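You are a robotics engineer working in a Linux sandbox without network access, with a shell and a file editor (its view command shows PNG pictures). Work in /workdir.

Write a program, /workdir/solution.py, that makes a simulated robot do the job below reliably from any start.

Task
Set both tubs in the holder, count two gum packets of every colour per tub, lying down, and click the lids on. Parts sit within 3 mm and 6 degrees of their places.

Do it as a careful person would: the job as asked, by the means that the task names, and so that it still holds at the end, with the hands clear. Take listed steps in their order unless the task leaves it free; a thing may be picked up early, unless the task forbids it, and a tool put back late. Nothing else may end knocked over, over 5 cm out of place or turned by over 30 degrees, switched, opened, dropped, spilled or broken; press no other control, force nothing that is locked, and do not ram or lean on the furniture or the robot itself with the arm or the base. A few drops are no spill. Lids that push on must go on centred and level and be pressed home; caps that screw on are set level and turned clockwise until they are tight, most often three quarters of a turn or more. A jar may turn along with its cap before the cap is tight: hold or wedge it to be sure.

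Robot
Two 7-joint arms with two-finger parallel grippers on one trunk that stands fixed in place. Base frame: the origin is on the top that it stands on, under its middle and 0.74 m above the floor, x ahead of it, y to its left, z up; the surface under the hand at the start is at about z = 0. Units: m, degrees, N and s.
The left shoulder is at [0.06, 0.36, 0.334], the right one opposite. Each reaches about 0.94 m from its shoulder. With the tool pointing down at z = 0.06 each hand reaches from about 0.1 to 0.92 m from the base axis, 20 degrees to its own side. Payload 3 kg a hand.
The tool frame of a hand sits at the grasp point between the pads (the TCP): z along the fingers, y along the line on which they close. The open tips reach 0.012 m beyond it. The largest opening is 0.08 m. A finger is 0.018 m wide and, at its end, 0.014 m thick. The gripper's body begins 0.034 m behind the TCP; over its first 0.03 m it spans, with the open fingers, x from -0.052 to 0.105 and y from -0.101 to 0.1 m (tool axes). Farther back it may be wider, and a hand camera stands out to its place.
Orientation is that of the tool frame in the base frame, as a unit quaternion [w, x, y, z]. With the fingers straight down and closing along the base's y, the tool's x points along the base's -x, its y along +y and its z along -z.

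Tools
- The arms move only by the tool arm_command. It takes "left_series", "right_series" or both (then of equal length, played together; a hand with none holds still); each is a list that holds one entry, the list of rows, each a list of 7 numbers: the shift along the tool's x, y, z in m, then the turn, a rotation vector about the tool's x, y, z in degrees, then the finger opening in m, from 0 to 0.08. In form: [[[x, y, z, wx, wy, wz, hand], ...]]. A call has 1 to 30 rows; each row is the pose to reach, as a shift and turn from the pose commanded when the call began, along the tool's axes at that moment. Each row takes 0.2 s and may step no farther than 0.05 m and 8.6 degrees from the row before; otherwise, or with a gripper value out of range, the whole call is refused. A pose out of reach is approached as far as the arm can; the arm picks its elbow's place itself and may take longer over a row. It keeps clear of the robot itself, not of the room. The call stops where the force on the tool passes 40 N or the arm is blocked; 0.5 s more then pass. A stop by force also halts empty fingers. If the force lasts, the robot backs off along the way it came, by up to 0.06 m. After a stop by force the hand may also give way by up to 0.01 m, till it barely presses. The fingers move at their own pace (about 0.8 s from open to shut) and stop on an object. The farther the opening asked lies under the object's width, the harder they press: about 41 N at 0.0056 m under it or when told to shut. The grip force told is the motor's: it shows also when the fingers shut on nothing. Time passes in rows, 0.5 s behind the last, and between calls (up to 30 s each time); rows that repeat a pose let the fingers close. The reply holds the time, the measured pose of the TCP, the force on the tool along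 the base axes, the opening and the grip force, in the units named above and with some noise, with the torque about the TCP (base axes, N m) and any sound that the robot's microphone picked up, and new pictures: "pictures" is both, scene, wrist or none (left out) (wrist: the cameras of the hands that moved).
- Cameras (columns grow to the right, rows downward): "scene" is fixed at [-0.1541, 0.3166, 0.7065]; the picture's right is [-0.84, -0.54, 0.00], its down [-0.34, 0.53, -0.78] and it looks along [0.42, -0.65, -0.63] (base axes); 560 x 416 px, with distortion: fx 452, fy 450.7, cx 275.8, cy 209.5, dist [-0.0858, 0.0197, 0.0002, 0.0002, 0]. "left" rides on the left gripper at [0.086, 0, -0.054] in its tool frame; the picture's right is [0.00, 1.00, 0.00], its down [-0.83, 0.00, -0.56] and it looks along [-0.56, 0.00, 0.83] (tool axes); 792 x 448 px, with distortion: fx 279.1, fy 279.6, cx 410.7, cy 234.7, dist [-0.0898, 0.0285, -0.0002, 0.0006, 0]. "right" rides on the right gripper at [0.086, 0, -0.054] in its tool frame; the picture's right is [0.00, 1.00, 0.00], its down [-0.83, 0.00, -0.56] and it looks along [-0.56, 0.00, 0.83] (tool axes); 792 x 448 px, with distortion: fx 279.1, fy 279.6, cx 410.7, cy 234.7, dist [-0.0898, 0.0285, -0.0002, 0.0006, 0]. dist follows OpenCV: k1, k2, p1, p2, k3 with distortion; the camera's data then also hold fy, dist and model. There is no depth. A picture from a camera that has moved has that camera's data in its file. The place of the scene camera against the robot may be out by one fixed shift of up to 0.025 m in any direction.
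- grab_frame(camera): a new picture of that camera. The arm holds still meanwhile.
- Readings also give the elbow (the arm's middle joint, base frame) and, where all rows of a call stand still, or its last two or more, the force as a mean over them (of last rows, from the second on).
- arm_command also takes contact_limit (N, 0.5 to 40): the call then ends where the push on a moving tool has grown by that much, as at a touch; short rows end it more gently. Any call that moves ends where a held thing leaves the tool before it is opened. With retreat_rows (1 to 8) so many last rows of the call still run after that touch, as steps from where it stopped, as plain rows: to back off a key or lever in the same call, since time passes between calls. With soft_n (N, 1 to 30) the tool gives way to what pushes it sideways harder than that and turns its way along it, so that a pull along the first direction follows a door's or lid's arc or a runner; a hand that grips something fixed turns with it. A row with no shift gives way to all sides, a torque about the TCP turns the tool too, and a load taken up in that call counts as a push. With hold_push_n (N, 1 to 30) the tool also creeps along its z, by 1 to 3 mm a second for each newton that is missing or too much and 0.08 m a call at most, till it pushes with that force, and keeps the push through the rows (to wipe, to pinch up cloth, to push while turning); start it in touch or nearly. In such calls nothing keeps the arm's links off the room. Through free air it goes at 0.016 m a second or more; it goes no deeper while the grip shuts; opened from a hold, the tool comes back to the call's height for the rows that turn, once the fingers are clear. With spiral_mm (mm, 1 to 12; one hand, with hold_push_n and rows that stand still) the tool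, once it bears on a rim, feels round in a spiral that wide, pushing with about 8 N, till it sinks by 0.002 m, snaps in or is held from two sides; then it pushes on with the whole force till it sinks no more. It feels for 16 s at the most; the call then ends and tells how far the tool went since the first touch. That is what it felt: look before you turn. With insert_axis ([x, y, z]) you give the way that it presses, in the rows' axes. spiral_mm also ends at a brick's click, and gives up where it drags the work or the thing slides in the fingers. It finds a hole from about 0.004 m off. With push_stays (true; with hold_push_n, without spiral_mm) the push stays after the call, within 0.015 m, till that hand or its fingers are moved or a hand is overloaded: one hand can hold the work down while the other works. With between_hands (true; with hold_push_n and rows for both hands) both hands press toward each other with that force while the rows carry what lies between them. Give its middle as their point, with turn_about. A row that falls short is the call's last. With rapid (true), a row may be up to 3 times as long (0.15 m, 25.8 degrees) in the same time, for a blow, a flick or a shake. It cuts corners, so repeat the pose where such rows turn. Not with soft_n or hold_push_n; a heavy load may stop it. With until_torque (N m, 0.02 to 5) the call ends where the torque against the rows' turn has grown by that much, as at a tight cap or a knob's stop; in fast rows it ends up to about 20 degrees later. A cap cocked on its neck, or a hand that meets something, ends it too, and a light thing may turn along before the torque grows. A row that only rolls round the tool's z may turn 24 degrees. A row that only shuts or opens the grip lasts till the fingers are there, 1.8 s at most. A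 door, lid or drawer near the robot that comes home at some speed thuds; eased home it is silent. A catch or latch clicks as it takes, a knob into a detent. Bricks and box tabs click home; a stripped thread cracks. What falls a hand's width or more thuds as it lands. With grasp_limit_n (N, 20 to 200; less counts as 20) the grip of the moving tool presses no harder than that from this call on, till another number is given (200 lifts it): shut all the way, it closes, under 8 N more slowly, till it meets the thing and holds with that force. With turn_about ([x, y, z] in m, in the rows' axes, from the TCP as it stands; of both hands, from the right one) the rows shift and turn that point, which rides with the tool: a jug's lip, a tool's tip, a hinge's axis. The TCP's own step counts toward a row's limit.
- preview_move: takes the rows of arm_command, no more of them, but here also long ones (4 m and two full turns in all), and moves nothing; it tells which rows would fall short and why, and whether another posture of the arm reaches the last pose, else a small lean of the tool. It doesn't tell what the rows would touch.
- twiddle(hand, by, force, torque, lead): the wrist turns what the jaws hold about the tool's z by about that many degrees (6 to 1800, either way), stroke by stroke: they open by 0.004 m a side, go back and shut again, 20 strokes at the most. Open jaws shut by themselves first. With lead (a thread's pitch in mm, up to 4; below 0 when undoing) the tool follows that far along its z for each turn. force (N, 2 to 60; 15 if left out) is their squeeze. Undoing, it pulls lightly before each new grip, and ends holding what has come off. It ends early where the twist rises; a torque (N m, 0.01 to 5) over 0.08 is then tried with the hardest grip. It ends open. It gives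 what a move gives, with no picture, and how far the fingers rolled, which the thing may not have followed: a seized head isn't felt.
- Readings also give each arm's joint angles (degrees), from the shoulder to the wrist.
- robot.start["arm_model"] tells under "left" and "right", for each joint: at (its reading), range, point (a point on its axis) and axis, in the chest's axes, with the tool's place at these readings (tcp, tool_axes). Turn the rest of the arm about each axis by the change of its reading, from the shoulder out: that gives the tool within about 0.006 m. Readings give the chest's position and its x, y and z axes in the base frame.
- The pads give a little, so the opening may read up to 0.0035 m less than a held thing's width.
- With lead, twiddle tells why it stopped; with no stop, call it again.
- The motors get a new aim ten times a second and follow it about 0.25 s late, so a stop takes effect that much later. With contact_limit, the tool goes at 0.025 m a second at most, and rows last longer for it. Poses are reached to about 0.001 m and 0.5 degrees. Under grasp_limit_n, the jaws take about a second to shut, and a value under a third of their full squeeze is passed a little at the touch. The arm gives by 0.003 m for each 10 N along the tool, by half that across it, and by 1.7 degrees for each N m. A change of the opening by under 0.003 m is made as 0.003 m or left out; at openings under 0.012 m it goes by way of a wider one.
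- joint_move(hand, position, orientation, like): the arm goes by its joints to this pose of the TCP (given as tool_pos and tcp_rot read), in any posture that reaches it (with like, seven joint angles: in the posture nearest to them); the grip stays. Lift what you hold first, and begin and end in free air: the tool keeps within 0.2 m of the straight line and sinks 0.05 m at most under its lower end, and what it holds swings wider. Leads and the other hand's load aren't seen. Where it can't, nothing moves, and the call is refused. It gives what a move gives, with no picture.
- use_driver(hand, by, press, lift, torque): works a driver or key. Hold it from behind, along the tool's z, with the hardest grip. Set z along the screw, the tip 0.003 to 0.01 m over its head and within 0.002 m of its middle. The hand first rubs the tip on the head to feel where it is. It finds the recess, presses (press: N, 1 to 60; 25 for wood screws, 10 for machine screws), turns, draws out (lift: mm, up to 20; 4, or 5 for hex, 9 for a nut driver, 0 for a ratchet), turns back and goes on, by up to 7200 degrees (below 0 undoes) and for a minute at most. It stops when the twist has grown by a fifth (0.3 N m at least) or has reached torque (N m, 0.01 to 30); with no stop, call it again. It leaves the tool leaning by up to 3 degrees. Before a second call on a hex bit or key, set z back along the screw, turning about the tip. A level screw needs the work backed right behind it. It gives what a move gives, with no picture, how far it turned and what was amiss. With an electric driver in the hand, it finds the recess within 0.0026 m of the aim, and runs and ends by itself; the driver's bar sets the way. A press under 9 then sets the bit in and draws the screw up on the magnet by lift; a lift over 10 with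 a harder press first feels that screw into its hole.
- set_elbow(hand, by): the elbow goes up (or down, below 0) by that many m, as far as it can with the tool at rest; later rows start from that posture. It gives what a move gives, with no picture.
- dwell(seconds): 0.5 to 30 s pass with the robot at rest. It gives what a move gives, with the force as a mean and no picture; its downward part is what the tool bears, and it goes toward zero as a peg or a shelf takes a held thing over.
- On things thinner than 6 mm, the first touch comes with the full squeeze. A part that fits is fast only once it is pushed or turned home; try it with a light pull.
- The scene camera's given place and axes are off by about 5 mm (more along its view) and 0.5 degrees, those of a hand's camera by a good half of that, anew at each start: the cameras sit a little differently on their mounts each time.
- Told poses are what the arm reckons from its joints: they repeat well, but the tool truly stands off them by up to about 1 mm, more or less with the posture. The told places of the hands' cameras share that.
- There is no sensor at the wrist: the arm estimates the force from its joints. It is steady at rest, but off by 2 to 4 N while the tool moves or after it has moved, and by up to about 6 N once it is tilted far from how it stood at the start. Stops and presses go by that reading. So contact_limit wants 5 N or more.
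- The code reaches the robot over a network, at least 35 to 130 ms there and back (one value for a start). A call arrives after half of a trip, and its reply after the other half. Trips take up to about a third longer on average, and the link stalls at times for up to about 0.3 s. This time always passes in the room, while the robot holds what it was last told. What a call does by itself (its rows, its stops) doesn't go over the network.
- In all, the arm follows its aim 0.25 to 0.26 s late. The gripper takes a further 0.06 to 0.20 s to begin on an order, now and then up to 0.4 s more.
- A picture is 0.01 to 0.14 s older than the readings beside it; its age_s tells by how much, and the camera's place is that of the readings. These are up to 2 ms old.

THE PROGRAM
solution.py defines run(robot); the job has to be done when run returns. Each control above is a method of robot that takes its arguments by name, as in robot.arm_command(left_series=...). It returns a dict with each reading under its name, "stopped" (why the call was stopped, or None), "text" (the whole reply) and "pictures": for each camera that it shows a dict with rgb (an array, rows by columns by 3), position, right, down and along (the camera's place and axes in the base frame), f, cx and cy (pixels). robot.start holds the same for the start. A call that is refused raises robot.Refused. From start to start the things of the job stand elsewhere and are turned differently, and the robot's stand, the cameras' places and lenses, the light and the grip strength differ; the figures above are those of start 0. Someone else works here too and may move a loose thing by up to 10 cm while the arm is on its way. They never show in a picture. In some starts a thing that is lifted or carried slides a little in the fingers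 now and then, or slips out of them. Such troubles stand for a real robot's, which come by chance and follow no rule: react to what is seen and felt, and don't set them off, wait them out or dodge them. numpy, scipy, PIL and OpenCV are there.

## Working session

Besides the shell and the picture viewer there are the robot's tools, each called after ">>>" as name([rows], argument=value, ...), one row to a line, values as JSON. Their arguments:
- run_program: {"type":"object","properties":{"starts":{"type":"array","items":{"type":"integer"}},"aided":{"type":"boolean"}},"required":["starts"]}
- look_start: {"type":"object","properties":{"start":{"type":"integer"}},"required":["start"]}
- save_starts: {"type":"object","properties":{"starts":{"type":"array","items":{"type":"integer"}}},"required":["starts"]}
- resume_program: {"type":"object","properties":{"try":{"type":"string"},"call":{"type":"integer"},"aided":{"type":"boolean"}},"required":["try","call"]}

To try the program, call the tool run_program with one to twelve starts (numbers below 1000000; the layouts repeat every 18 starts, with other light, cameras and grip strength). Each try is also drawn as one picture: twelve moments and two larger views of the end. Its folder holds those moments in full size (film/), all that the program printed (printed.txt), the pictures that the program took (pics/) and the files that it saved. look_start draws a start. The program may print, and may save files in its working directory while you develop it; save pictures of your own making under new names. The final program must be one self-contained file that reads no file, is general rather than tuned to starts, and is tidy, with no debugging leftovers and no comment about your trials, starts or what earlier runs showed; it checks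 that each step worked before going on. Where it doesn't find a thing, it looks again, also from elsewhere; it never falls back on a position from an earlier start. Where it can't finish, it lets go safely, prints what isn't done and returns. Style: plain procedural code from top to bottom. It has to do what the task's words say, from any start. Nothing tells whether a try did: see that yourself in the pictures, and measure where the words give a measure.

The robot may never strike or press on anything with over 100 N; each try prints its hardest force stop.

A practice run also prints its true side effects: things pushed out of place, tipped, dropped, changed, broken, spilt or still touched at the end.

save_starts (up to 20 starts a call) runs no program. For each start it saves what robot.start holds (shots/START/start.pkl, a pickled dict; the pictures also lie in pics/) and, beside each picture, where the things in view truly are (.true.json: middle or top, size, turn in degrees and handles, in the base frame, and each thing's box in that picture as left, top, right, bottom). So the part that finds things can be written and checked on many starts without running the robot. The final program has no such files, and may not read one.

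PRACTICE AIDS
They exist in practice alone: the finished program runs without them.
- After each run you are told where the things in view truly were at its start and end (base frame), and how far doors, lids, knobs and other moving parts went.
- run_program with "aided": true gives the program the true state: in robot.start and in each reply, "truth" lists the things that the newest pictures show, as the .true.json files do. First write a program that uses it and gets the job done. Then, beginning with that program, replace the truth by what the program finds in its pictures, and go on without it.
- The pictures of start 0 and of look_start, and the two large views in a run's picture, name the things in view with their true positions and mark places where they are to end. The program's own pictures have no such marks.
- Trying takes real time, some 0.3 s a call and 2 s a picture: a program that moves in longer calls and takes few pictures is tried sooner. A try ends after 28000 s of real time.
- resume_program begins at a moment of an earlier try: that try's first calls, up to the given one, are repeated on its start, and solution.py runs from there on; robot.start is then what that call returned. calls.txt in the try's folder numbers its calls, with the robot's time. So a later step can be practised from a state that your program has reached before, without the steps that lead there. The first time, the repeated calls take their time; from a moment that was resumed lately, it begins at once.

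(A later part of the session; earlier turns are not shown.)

View /workdir/runs/024_start216/film.png

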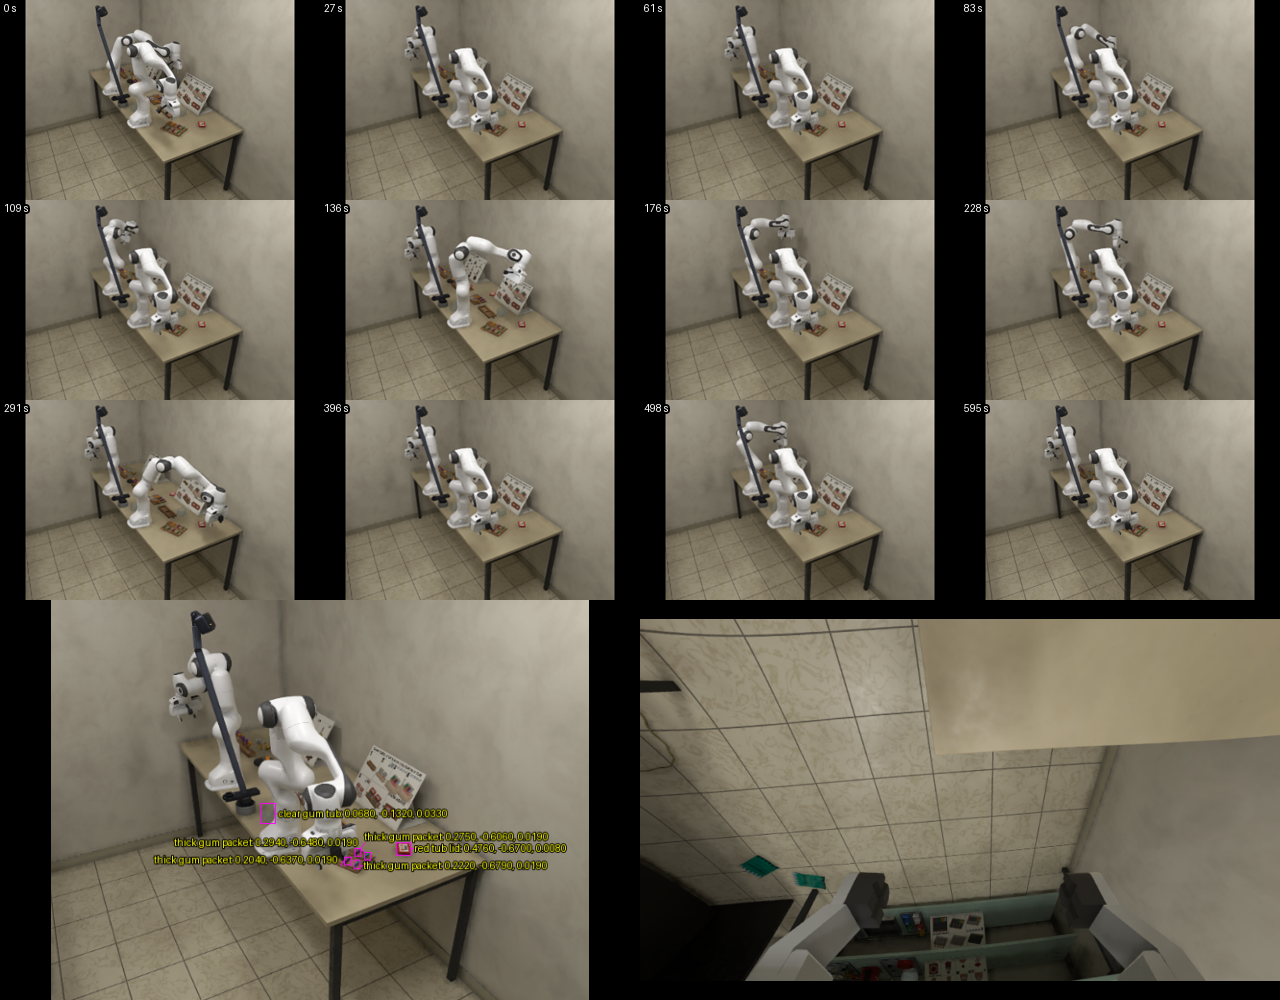

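```bash
cd /workdir; dev/lg 024_start216 1 51 200 | sed -E "s/\{'stops so far.*//" | grep -v "snap<survey" | cut -c1-190; ls shots | tr '\n' ' '; ls runs/024_start216/film | head -20
```

```text
1 t2 do_job<run r [0.0692, -0.7798, 0.4201] F [-1.6, -0.9, -0.6] op 0.0799 [-87, -25, -2, 131, -1, 74, -88]   
2 t4 do_job<run l [0.4798, -0.0913, 0.4201] F [-1.8, -0.5, -0.7] op 0.0799 [41, 10, 7, 93, -1, 77, 48]   
3 t6 hop<travel joint r [-0.0221, -0.8782, 0.2412] F [-1.1, -0.6, -0.5] op 0.0799 [-149, 4, 49, 130, 3, 47, -10] like-off 1  
4 t9 hop<travel joint l [0.2979, -0.052, 0.5027] F [-1.7, -2.2, -1.2] op 0.0799 [56, -15, 4, 110, 1, 85, 4] like-off 4  
5 t11 hop<travel joint l [0.4895, 0.3367, 0.5185] F [-2.6, -0.4, 0.1] op 0.0799 [14, -18, -6, 109, -10, 96, -21] like-off 0  
6 t13 hop<travel joint l [0.2794, 0.6802, 0.5405] F [-3.7, 1.2, 0.8] op 0.0799 [-31, -20, -12, 108, -20, 108, -45] like-off 0  
7 t14 hop<travel joint l [0.3602, 0.6803, 0.4401] F [-2.2, -0.9, 1.7] op 0.0799 [-38, -11, -2, 114, -14, 95, -39] like-off 1  
9 t17 hop<travel joint l [0.3597, 0.4197, 0.4396] F [-3.4, -0.8, -1.2] op 0.0799 [-9, -31, 0, 131, -3, 102, -9] like-off 0  
11 t20 hop<travel joint l [0.3599, 0.1398, 0.44] F [-1.0, 1.4, -1.5] op 0.0799 [20, -22, 8, 123, 13, 98, 27] like-off 0  
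13 t24 hop<travel joint l [0.367, 0.6137, 0.4254] F [-3.5, -2.2, -0.1] op 0.0799 [-78, -26, 30, 126, 14, 89, -4] like-off 4  
14 t27 hop<travel joint l [-0.0217, 0.8785, 0.2411] F [-1.6, -2.0, -1.0] op 0.0799 [-147, 4, 47, 130, 3, 47, -10] like-off 3  
15 t32 hop<travel joint r [0.3782, -0.6072, 0.4253] F [-1.3, -0.1, -0.9] op 0.0799 [1, -26, -34, 125, -9, 87, 21] like-off 0  
16 t35 hop<travel joint r [0.3604, -0.1202, 0.4403] F [-0.9, -0.5, 0.2] op 0.0799 [26, -20, 5, 122, 13, 97, 30] like-off 0  
18 t39 hop<travel joint r [0.3599, -0.3998, 0.4403] F [1.3, -0.4, -0.6] op 0.0799 [-6, -31, 0, 131, -2, 102, -6] like-off 0  
20 t42 hop<travel joint r [0.3595, -0.6801, 0.4399] F [-0.1, 0.2, -0.6] op 0.0799 [-38, -11, -2, 114, -14, 95, -39] like-off 2  
22 t55 hop<travel joint r [0.3963, -0.4363, 0.2006] F [-0.8, -2.2, 0.4] op 0.0799 [-11, -23, -2, 164, -1, 38, -12] like-off 0  
23 t56 snap<views_from r [0.3963, -0.4364, 0.2005] F [-0.9, -2.2, 0.4] op 0.0799 [-11, -23, -2, 164, -1, 38, -12]   
     refit tub True [0.72] (0.4189 -0.4362 0.0000 y4.9) moved 2.7 err[0.9 -0.2 0.0 mm -0.1 deg tilt 0] 0.0s
24 t61 hop<travel joint r [-0.0225, -0.8786, 0.2415] F [1.2, -0.5, -2.0] op 0.0799 [-143, 4, 43, 130, 4, 47, -10] like-off 7  
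25 t64 hop<travel joint l [0.3757, 0.7688, 0.2271] F [-3.3, -0.5, -0.8] op 0.0799 [-88, 4, 35, 132, 2, 46, -31] like-off 0  
26 t66 hop<travel joint l [0.5655, 0.4123, 0.2157] F [-1.0, -0.2, -1.2] op 0.0799 [-34, 3, 28, 134, 1, 44, -51] like-off 6  
27 t69 hop<travel joint l [0.4395, 0.0346, 0.2071] F [-2.4, 0.4, -0.2] op 0.0799 [16, 3, 24, 136, 0, 42, -71] like-off 15  
28 t72 hop<travel joint l [0.0844, -0.1309, 0.1997] F [-2.0, -0.3, -1.7] op 0.0799 [76, 2, 11, 138, -1, 40, -92] like-off 15  
29 t73 snap<views_from l [0.0848, -0.1309, 0.1997] F [-2.0, -0.3, -1.7] op 0.0799 [76, 2, 11, 138, -1, 40, -92]   
     refit tub False [0.32, 0.33, 0.35, 0.11, 0.19, 0.14, 0.13, 0.11, 0.12, 0.04, 0.08, 0.35] (0.0646 -0.1306 0.0000 y42.9) moved 0.0 err[-3.4 1.4 0.0 mm -0.1 deg tilt 0] 0.3s
30 joint_move REFUSED left [ 0.065 -0.111  0.2  ] [111.0, -1.0, -21.0, 142.0, -1.0, 39.0, 0.0]
31 t75 hop<travel joint l [0.0763, -0.1212, 0.2698] F [-3.0, 0.1, 0.5] op 0.0799 [97, -7, -9, 136, -2, 50, -45] like-off 1  
32 joint_move REFUSED left [ 0.065 -0.111  0.2  ] [111.0, -1.0, -21.0, 142.0, -1.0, 39.0, 0.0]
33 t77 hop<travel joint l [0.0693, -0.1176, 0.3044] F [-2.9, -0.9, -0.8] op 0.0799 [102, -10, -13, 134, -3, 56, -22] like-off 4  
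34 joint_move REFUSED left [ 0.065 -0.111  0.2  ] [111.0, -1.0, -21.0, 142.0, -1.0, 39.0, 0.0]
35 t80 hop<travel joint l [0.4268, 0.0352, 0.2882] F [-2.1, -1.6, -0.6] op 0.0799 [40, -7, 2, 133, -1, 54, -19] like-off 1  
36 t83 hop<travel joint l [0.5591, 0.4086, 0.2676] F [-3.5, 0.0, -1.8] op 0.0799 [-20, -3, 14, 132, 0, 51, -16] like-off 4  
37 t85 hop<travel joint l [0.3723, 0.7665, 0.2494] F [-3.1, -2.1, 0.2] op 0.0799 [-42, 0, -11, 131, 2, 49, -13] like-off 45  
38 t89 hop<travel joint l [-0.0225, 0.8788, 0.2408] F [-1.2, 0.0, -1.2] op 0.0799 [-144, 4, 44, 130, 4, 47, -10] like-off 6  
39 t93 hop<travel joint r [0.504, -0.9458, 0.1996] F [-1.4, -1.7, -1.0] op 0.0799 [-45, 42, -10, 77, 8, 62, -57] like-off 0  
40 t94 snap<views_from r [0.5037, -0.946, 0.1997] F [-1.5, -1.6, -0.6] op 0.0799 [-45, 42, -10, 77, 8, 62, -57]   
     refit tub False [0.07, 0.16, 0.13, 0.17, 0.23, 0.22, 0.1, 0.29, 0.1, 0.13, 0.08, 0.33, 0.13, 0.24] (0.5240 -0.9462 0.0000 y89.5) moved 0.0 err[106.0 -510.2 0.0 mm 84.5 deg tilt 0] 0.4s
41 t97 hop<travel joint r [0.5239, -0.9259, 0.1997] F [0.0, -1.0, -0.8] op 0.0799 [-43, 41, -11, 79, 8, 61, 35] like-off 2  
42 t98 snap<views_from r [0.5237, -0.926, 0.1998] F [-0.1, -1.0, -0.6] op 0.0799 [-43, 41, -11, 79, 8, 61, 35]   
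     refit tub False [0.22, 0.31, 0.29, 0.11, 0.08] (0.5240 -0.9462 0.0000 y89.5) moved 0.0 err[106.0 -510.2 0.0 mm 84.5 deg tilt 0] 0.2s
43 t102 hop<travel joint r [-0.0221, -0.8786, 0.2408] F [0.2, -2.0, 0.2] op 0.0799 [-145, 4, 45, 130, 3, 47, -10] like-off 5  
44 t104 hop<travel joint l [-0.0232, 1.0139, 0.2392] F [-1.2, -8.3, -0.6] op 0.0799 [-114, 26, 16, 99, 8, 57, 38] like-off 46 STOP stopped (left hand): the force on the tool passed its limit
45 t106 hop<travel joint l [-0.0238, 1.0186, 0.2379] F [-2.0, -3.7, -0.7] op 0.0799 [-114, 27, 16, 97, 8, 58, 32] like-off 131 STOP stopped (left hand): the force on the tool passed its limi
46 t109 hop<travel joint l [0.3003, 0.6798, 0.4403] F [-3.9, 1.5, -1.7] op 0.0799 [-31, -13, -9, 117, -24, 104, -39] like-off 0  
48 t112 hop<travel joint l [0.2997, 0.4201, 0.4398] F [-2.2, 2.0, 0.1] op 0.0799 [-7, -33, -1, 133, -6, 115, -9] like-off 0  
50 t114 hop<travel joint l [0.2995, 0.1393, 0.4397] F [-3.8, 2.0, -2.3] op 0.0799 [26, -23, 4, 126, 18, 108, 30] like-off 1  
0 1 10 11 12 13 14 15 16 17 2 3 4 5 6 7 8 9 00_0s.png
01_27s.png
02_61s.png
03_83s.png
04_109s.png
05_136s.png
06_176s.png
07_228s.png
08_291s.png
09_396s.png
10_498s.png
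11_595s.png
```

```bash
cd /workdir; python3 - <<'E'
import cv2,glob,numpy as np,re
by={}
for d in sorted(glob.glob('runs/0[12]*_start*')):
    by[int(d.split('start')[1])%18]=d
ims=[]
for k in range(18):
    im=cv2.imread(by[k]+'/film.png')[600:1000,50:590]; im=cv2.resize(im,(360,267),interpolation=cv2.INTER_AREA); cv2.putText(im,str(k),(5,20),0,0.7,(0,255,255),2); ims.append(im)
cv2.imwrite('v/a.png',np.vstack([np.hstack(ims[i:i+5]+[ims[0]*0]*(5-len(ims[i:i+5]))) for i in range(0,18,5)]))
E
```

```text
(no output)
```

View /workdir/v/a.png

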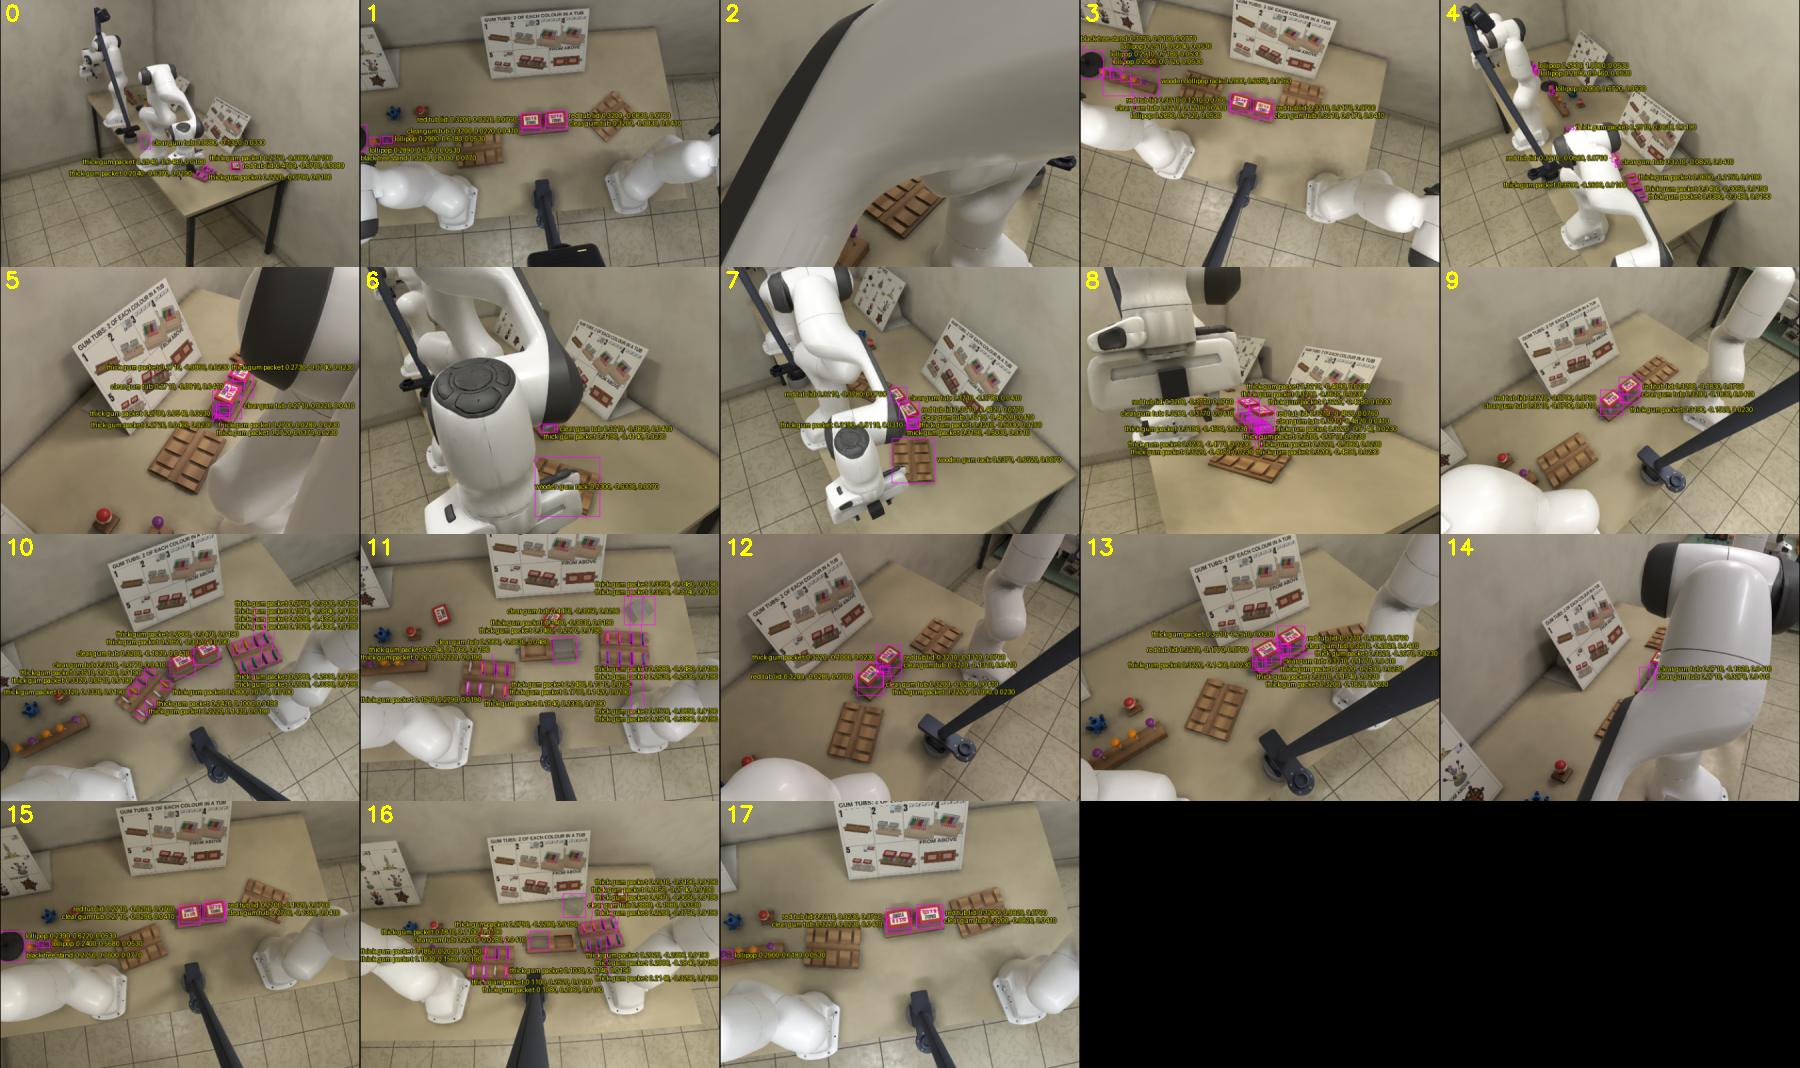

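```bash
cd /workdir; ls; ls dev; wc -l dev/*.py | tail -60; cat dev/build.sh; ls runs 2>/dev/null | tail -20
```

```text
dev
dev_bak_014
dev_bak_016
dev_bak_018
dev_bak_021
dev_bak_022
dev_bak_023
pics
runs
shots
solution.py
start0
v
build.sh
debug.py
drop.py
drop2.py
ed.py
exp1.py
exp2.py
exp3.py
exp4.py
exp5.py
exp6.py
exp7.py
exp_base.py
geo.py
head.py
job.py
kin.py
kin1.py
lay.py
ld.py
lg
mkq.py
mont.py
plan.py
probe1.py
rows.py
rows2.py
sb.py
see.py
see0.py
t1.py
t10.py
t11.py
t12.py
t13.py
t14.py
t15.py
t16.py
t17.py
t18.py
t19.py
t2.py
t20.py
t21.py
t22.py
t23.py
t24.py
t25.py
t26.py
t27.py
t28.py
t29.py
t3.py
t30.py
t31.py
t32.py
t33.py
t34.py
t35.py
t36.py
t37.py
t38.py
t39.py
t4.py
t40.py
t41.py
t42.py
t43.py
t44.py
t45.py
t46.py
t47.py
t48.py
t49.py
t5.py
t6.py
t7.py
t8.py
t9.py
t_col.py
t_col2.py
t_dims.py
t_dims2.py
t_dims3.py
t_kin.py
t_pad.py
t_pad2.py
tubtrace.py
u.py
    21 dev/t1.py
    23 dev/t10.py
    12 dev/t11.py
    18 dev/t12.py
    16 dev/t13.py
    14 dev/t14.py
    24 dev/t15.py
    18 dev/t16.py
    15 dev/t17.py
    16 dev/t18.py
    15 dev/t19.py
    30 dev/t2.py
     8 dev/t20.py
    21 dev/t21.py
    10 dev/t22.py
    25 dev/t23.py
    18 dev/t24.py
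    13 dev/t25.py
    10 dev/t26.py
    12 dev/t27.py
    15 dev/t28.py
     5 dev/t29.py
    11 dev/t3.py
    46 dev/t30.py
    47 dev/t31.py
    15 dev/t32.py
    11 dev/t33.py
    18 dev/t34.py
    32 dev/t35.py
    25 dev/t36.py
    15 dev/t37.py
    15 dev/t38.py
     9 dev/t39.py
    29 dev/t4.py
    11 dev/t40.py
    13 dev/t41.py
     9 dev/t42.py
    12 dev/t43.py
    10 dev/t44.py
    13 dev/t45.py
    38 dev/t46.py
    18 dev/t47.py
    26 dev/t48.py
    15 dev/t49.py
    18 dev/t5.py
    23 dev/t6.py
    30 dev/t7.py
     7 dev/t8.py
    31 dev/t9.py
    15 dev/t_col.py
    27 dev/t_col2.py
    37 dev/t_dims.py
    51 dev/t_dims2.py
    36 dev/t_dims3.py
    12 dev/t_kin.py
    20 dev/t_pad.py
    48 dev/t_pad2.py
    13 dev/tubtrace.py
    49 dev/u.py
  3895 total
#!/bin/bash
cd /workdir; cat dev/head.py dev/geo.py dev/kin1.py dev/see.py dev/plan.py dev/job.py > solution.py
[ "$1" = final ] || cat dev/debug.py >> solution.py
python3 -c "import ast;ast.parse(open('solution.py').read())" && wc solution.py
023_start205
023_start206
023_start207
023_start210
023_start211
023_start213
023_start214
023_start215
024_start216
024_start217
024_start219
024_start221
024_start222
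024_start223
024_start225
024_start228
024_start229
024_start231
024_start232
024_start233
```

```bash
cd /workdir; cp -r dev dev_bak_024; cat dev/head.py dev/geo.py dev/kin1.py
```

```text
import heapq

import cv2
import numpy as np
from numpy.linalg import inv, norm
from scipy.ndimage import gaussian_filter
from scipy.optimize import least_squares
from scipy.spatial.transform import Rotation


# ---------------------------------------------------------------- poses and shapes

def frame(axis="z", degrees=0.0, shift=(0, 0, 0)):
    angle = np.radians(np.asarray(degrees, float))
    pose = np.zeros(angle.shape + (4, 4)) + np.eye(4)
    i, j = {"x": (1, 2), "y": (2, 0), "z": (0, 1)}[axis]
    pose[..., i, i] = pose[..., j, j] = np.cos(angle)
    pose[..., j, i] = np.sin(angle)
    pose[..., i, j] = -np.sin(angle)
    pose[..., :3, 3] = shift
    return pose


def moved(x=0.0, y=0.0, z=0.0):
    return frame(shift=(x, y, z))


def down(z, turn=0.0, pitch=0.0, roll=0.0, x=0.0, y=0.0):
    """A tool pose with the fingers pointing down, or leaning from there by pitch and roll."""
    return frame("z", turn, (x, y, z)) @ frame("y", 180 + pitch) @ frame("x", roll)


def apply(pose, points):
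    return np.asarray(points) @ pose[:3, :3].T + pose[:3, 3]


def nudge(change):
    """A change of pose, given as a shift in mm and a rotation vector in degrees."""
    pose = moved(*np.asarray(change[:3]) / 1000)
    pose[:3, :3] = cv2.Rodrigues(np.radians(np.asarray(change[3:], float)))[0]
    return pose


def difference(start, end):
    """The nudge that leads from one pose to the other."""
    change = inv(start) @ end
    return np.r_[change[:3, 3] * 1000, Rotation.from_matrix(change[:3, :3]).as_rotvec(degrees=True)]


def between(start, end, count):
    return [start @ nudge(difference(start, end) * k / count) for k in range(1, count + 1)]


def apart(a, b):
    return float(np.linalg.norm((a - b)[:2, 3]))


def levelled(pose, z=0.0):
    return frame("z", np.degrees(np.arctan2(pose[1, 0], pose[0, 0])), (*pose[:2, 3], z))


def tipped(pose):
    return pose[2, 2] < 0.7


def turned_like(pose, other):
    """All the things look the same after half a turn: the one of the two poses that is nearer to the other."""
    return pose if pose[:3, 0] @ other[:3, 0] >= 0 else pose @ frame("z", 180)


def block(length, width, low, high, corner=0.0):
    turn = np.radians((0, 30, 60, 90) if corner else (0,))
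    arc = np.c_[length / 2 - corner + corner * np.cos(turn), width / 2 - corner + corner * np.sin(turn)]
    return np.array([(x * i, y * j, z) for x, y in arc for i in (1, -1) for j in (1, -1) for z in {low, high}])


def corners(box):
    pose, half = box
    return apply(pose, block(2 * half[0], 2 * half[1], -half[2], half[2]))


# ---------------------------------------------------------------- the robot's build

HANDS = ("right", "left")
OTHER = {"left": "right", "right": "left"}
ARM_FOOT = {"left": np.array([0.06, 0.36, 0.001]), "right": np.array([0.06, -0.36, 0.001])}
LINK_A = (0, 0, 0, 0.0825, -0.0825, 0, 0.088)
LINK_D = (0.333, 0, 0.316, 0, 0.384, 0, 0)
LINK_TWIST = (0, -90, 90, 90, -90, 90, 90)
WRIST_TO_TCP = 0.207
JOINT_SIGN = {"left": np.array([-1, 1, -1, -1, -1, -1, -1]), "right": np.array([1, 1, 1, -1, 1, -1, 1])}
JOINT_ZERO = {"left": np.array([0, 0, 0, 0, 0, 180, -45]), "right": np.array([0, 0, 0, 0, 0, 180, 45])}
JOINT_LOW = np.array([-164, -99, -164, 6, -164, -33, -209])
JOINT_HIGH = np.array([164, 99, 164, 174, 164, 179, 119])
PARKED = np.array([-150.0, 4, 50, 130, 3, 47, -10])

# Balls that cover the robot: (link,) middle, radius. Those of the elbow and of the feet include the room that is needed round them.
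ARM_BALLS = np.array([
    (1, 0, -0.06, 0, 0.065), (1, 0, -0.02, -0.07, 0.06), (1, 0, 0, -0.12, 0.06), (1, 0, 0, -0.16, 0.06),
    (2, 0, 0, 0.06, 0.065), (2, 0, -0.07, 0.03, 0.06), (2, 0, -0.15, 0, 0.06),
    (3, 0, 0, -0.08, 0.06), (3, 0.04, 0.03, -0.03, 0.06), (3, 0.0825, 0.055, 0, 0.06),
    (4, 0, 0, 0.055, 0.09), (4, -0.04, 0.04, 0.03, 0.06), (4, -0.0825, 0.09, 0, 0.06),
    (5, 0, 0, -0.23, 0.06), (5, 0, 0.04, -0.17, 0.05), (5, 0, 0.07, -0.11, 0.04), (5, 0, 0.08, -0.055, 0.045), (5, 0, 0.075, 0, 0.055),
    (6, 0, 0, 0, 0.055), (6, 0.045, 0, 0, 0.05), (6, 0.088, 0.035, 0, 0.05), (6, 0.088, -0.02, 0, 0.05), (7, 0, 0, 0.075, 0.047),
    (8, 0, -0.07, -0.09, 0.03), (8, 0, 0, -0.09, 0.03), (8, 0, 0.07, -0.09, 0.03), (8, 0.087, 0, -0.056, 0.02)])
UPPER_ARM, FOREARM = slice(0, 7), slice(15, None)
HAND_BALLS = np.array([(x, y, -0.046, 0.012) for x in (-0.011, 0.011) for y in np.linspace(-0.09, 0.09, 15)]
                      + [(0, y, z, 0.033) for z in (-0.075, -0.115) for y in np.linspace(-0.07, 0.07, 6)]
                      + [(0.087, 0, -0.056, 0.022), (0.066, 0, -0.08, 0.016), (0.046, 0, -0.1, 0.016)])
FINGER_BALLS = np.array([(x, y, z, r) for x in (-0.003, 0.003) for y, z, r in ((0.007, 0.005, 0.007), (0.009, -0.008, 0.009), (0.013, -0.023, 0.012))])
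FOOT_BALLS = np.array([(foot[0] + x, foot[1], z, r) for foot in ARM_FOOT.values() for x, z, r in (
    (0.002, 0.01, 0.104), (0.002, 0.04, 0.104), (0.002, 0.07, 0.097), (0.002, 0.1, 0.097), (0.002, 0.13, 0.079),
    (0, 0.16, 0.056), (0, 0.19, 0.056), (0, 0.22, 0.056), (-0.07, 0.05, 0.09))])
PALM = np.array([(0, y, -0.04) for y in np.linspace(-0.05, 0.05, 5)])
FOOT_TOPS = np.array([(*foot[:2], 0.15) for foot in ARM_FOOT.values()])
MAST_BOXES = [(moved(0, 0.003, 0.06), np.array([0.045, 0.045, 0.06])), (moved(-0.01, 0.003, 0.13), np.array([0.088, 0.028, 0.022])),
              (frame("y", -11.7, (-0.088, 0.01, 0.55)), np.array([0.025, 0.025, 0.45]))]
FOOT_BOXES = [(moved(foot[0] + x, foot[1], z), half) for foot in ARM_FOOT.values()
              for x, z, half in ((-0.04, 0.02, (0.113, 0.09, 0.02)), (0, 0.17, (0.06, 0.06, 0.17)))]
CAMERA = (0.086, 0, -0.054)
OPEN_PAD = np.array([(x, y, z) for x in (-9.45, 9.45) for y in (41, 48.93) for z in (-4.85, 9.1)]) / 1000
FINGER_PROFILE = ((0, 0.0105), (0.011, 0.0105), (0.027, -0.036), (0.002, -0.036), (0, -0.006))


# ---------------------------------------------------------------- the things of the job
# A thing's frame lies under its middle, with x along its length.

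ROW = ("green", "green", "orange", "orange", "purple", "purple", "white", "white")
FLAT = tuple("flat " + colour for colour in ROW)
PACKETS = ROW + FLAT
POCKETS = (moved(0.052, 0, 0.008), moved(-0.052, 0, 0.008))
HOLDER_TABS = np.array([0.134, 0.012, 0.02])
SLOTS = [frame("z", 90, (x, y, 0.0085)) for x in (-0.069, -0.023, 0.023, 0.069) for y in (-0.039, 0.039)]
PACKET_LIFT = 0.013
# The order in which the packets go in, and the strokes along the tub (mm) with which each pushes the others into the row.
FILLING = [ROW[k] for k in (0, 1, 2, 7, 6, 5, 3, 4)]
STROKES = ((3.5,), (-5.5, 8.3), (-5.5, 8.3), (-5.5, 8.3, -8.3), (5.5, -8.3), (5.5, -8.3), (5.5, -8.3, 5.3), (-5.5,))
SWING = 0.35
LID_ON_TUB = moved(z=0.0585)
CARD_FACE = np.array([(x, y, z) for x, z in ((-0.06, 0.001), (0.087, 0.266)) for y in (0.21, -0.21)])
CARD_FOOT = np.r_[CARD_FACE[:2], CARD_FACE[:2] + (0.196, 0, 0)]
PACKET = np.r_[block(0.04, 0.001, 0.001, 0.02), block(0.032, 0.005, 0.002, 0.019), block(0.025, 0.0076, 0.004, 0.017)]
LABEL = (block(0.0585, 0.0387, 0.016, 0.016), (-2, 0, 0))
MOUTH = (block(0.073, 0.053, 0.066, 0.066, 0.003), (15, 15, 0))
CLUTTER_HEIGHT = 0.16
WORK_AREA = (-0.04, 0.72, -0.95, 1.15)

# look, levels, quantile, window, band: how a thing shows on a chart of the table. outlines: its shapes, each with the
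# step in colour from outside to inside. top: the outline that tells its top. least, close, loose: how well it has to fit.
MODELS = {
    "card": {"size": (0.12, 0.42, 0.266), "look": "card", "levels": (0.005,), "quantile": 0.3, "band": 0.04, "least": 0.42,
             "sides": 3, "yaws": np.arange(-12, 12.1, 2), "reaches": (14, 8, 4, 2), "outlines": [(CARD_FACE, (-6, -6, 3))]},
    "rack": {"size": (0.188, 0.146, 0.014), "look": "wood", "levels": (0.01,), "quantile": 0.5, "band": 0.04, "least": 0.45, "close": 0.45,
             "outlines": [(np.r_[block(0.188, 0.146, 0, 0.008), block(0.188, 0.128, 0, 0.014)], (10, 10, 0))]},
    "holder": {"size": (0.212, 0.086, 0.02), "look": "wood", "levels": (0.012,), "quantile": 0.5, "band": 0.03, "least": 0.45, "close": 0.45,
               "outlines": [(block(0.212, 0.086, 0, 0.02), (10, 10, 0))]},
    "lid": {"size": (0.078, 0.058, 0.016), "look": "red", "levels": (0.014,), "quantile": 0.5, "band": 0.009, "least": 0.48, "close": 0.5, "loose": 0.7,
            "outlines": [(block(0.078, 0.058, 0.0075, 0.015, 0.005), (2, 0, 0)), LABEL], "top": LABEL},
    "tub": {"size": (0.078, 0.058, 0.066), "look": "clear", "levels": (0.005, 0.06), "quantile": 0.35, "window": 0.25, "band": 0.025, "top": MOUTH,
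            "least": 0.25, "close": 0.4, "loose": 0.4, "turns": (0, 90), "reaches": (14, 8, 4, 2), "outlines": [(block(0.078, 0.058, 0.002, 0.066, 0.004), (-15, -15, 0))]},
    "clutter": {"size": (0.03, 0.03), "look": "odd", "levels": (0.02,), "quantile": 0.3, "window": 0.4},
    **{lie + colour: {"size": size, "look": colour, "levels": levels, "quantile": 0.3, "band": 0.004,
                      "least": 0.35, "close": 0.28, "loose": 0.52, "outlines": [(shape, edge)]}
       for colour, edge in (("green", (-2, 0, 0)), ("orange", (0, 2, 0)), ("purple", (0, -2.5, 0)), ("white", (-4, -6, 0)))
       for lie, size, levels, shape in (("", (0.046, 0.008, 0.021), (0.004, 0.017), PACKET),
                                        ("flat ", (0.046, 0.021, 0.008), (0.004,), PACKET[:, [0, 2, 1]] + (0, -0.0105, 0.004)))},
}
ON_TABLE = (30, 30, 0, 0, 0, 20)
ANY_WAY = (20, 20, 20, 15, 15, 15)
SIDEWAYS = (0, 1, 0, 0, 0, 1)
ATTITUDES = [frame("z", yaw) @ frame(axis, tilt) for axis, tilts in (("x", (0, 30, 60, 90)), ("y", (30, 60, 90)))
             for tilt in tilts for yaw in range(0, 360 if tilt % 90 else 180, 30)]
# The ways in which a thing is set down, each a turn farther from standing. A lid that is let go aslant falls the right way up.
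LIES = {"tub": (frame(), frame("y", 90), frame("x", 90), frame("y", 180)), "lid": (frame(), frame("y", 70), frame("y", 180))}
SURVEYS = ((0.36, 22), (0.3, 35), (0.42, 10))
# Shifts (mm, along and across) at which a tub is tried in its pocket.
POCKET_TRIES = sorted(((along, across) for along in (0, 2.5, -2.5, 5, -5) for across in (0, 1.5, -1.5)), key=lambda mm: np.hypot(mm[0], 3 * mm[1]))
HOVER = 0.14
READY = 0.034
SLID = ("lid", "rack")
# What each kind of thing may come to lie on when it falls.
BEDS = {"lid": ("rack", "holder", "tub"), **dict.fromkeys(ROW + ("tub",), ("rack", "holder"))}
EASY, HARD = 15, 25

# What the program has found out so far.
LINK = {}
ARMS = {hand: {"order": 0.08, "load": None, "refused": [], "barred": [], "offset": np.eye(4)} for hand in HANDS}
MOUNT = {}
UNBENT = {}
TABLE_TONE = {}
THINGS = []
FIXED = []


# ---------------------------------------------------------------- the arms' joints

def link_step(k, angle):
    return frame("x", LINK_TWIST[k], (LINK_A[k], 0, 0)) @ frame("z", angle, (0, 0, LINK_D[k]))


def flange_to_tool(hand):
    return frame("z", 180 - JOINT_ZERO[hand][6], (0, 0, WRIST_TO_TCP))


def link_frames(hand, joints):
    angles = np.atleast_2d(joints) * JOINT_SIGN[hand] + JOINT_ZERO[hand]
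    frames = [np.broadcast_to(moved(*ARM_FOOT[hand]), (len(angles), 4, 4))]
    for k in range(7):
        frames.append(frames[-1] @ link_step(k, angles[:, k]))
    frames.append(frames[-1] @ flange_to_tool(hand))
    return frames


def postures(hand, tool, rolls=None):
    """All joint angles that give this tool pose, for a sweep of the last joint."""
    rolls = np.arange(-204.0, 115, 3) if rolls is None else np.atleast_1d(rolls)
    q7 = np.repeat(rolls, 2) * JOINT_SIGN[hand][6] + JOINT_ZERO[hand][6]
    wrist = tool @ np.linalg.inv(flange_to_tool(hand)) @ np.linalg.inv(link_step(6, q7))
    back = ARM_FOOT[hand] + (0, 0, LINK_D[0]) - wrist[:, :3, 3]
    back = np.einsum("nji,nj->ni", wrist[:, :3, :3], back)
    upper, fore, offset = LINK_D[2], LINK_D[4], LINK_A[3]
    a, b = np.hypot(upper, offset), np.hypot(fore, offset)
    with np.errstate(invalid="ignore"):
        inner = np.arccos((a * a + b * b - (back ** 2).sum(1)) / (2 * a * b))
        q4 = inner - np.pi - np.arctan2(offset, upper) - np.arctan2(offset, fore)
        along = -fore - upper * np.cos(q4) + offset * np.sin(q4)
        across = offset - offset * np.cos(q4) - upper * np.sin(q4)
        spread = np.arccos(along / np.hypot(back[:, 0], back[:, 1]))
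    q6 = np.arctan2(back[:, 0], back[:, 1]) + spread * np.tile([1, -1], len(rolls))
    q5 = np.arctan2(back[:, 2] * across, (back[:, 0] * np.cos(q6) - back[:, 1] * np.sin(q6)) * across)
    ok = np.isfinite(q5)
    q4, q5, q6 = np.degrees([q4[ok], q5[ok], q6[ok]])
    R = wrist[ok, :3, :3] @ (link_step(3, q4) @ link_step(4, q5) @ link_step(5, q6))[:, :3, :3].transpose(0, 2, 1)
    found = []
    for s in (1, -1):
        q1, q2, q3 = np.degrees([np.arctan2(s * R[:, 1, 2], s * R[:, 0, 2]), s * np.arccos(np.clip(R[:, 2, 2], -1, 1)),
                                 np.arctan2(s * R[:, 2, 1], -s * R[:, 2, 0])])
        found.append(np.stack([q1, q2, q3, q4, q5, q6, q7[ok]], 1))
    joints = (np.concatenate(found) - JOINT_ZERO[hand]) * JOINT_SIGN[hand]
    middle = (JOINT_LOW + JOINT_HIGH) / 2
    joints = (joints - middle + 180) % 360 - 180 + middle
    return joints[((joints > JOINT_LOW) & (joints < JOINT_HIGH)).all(1)]
```

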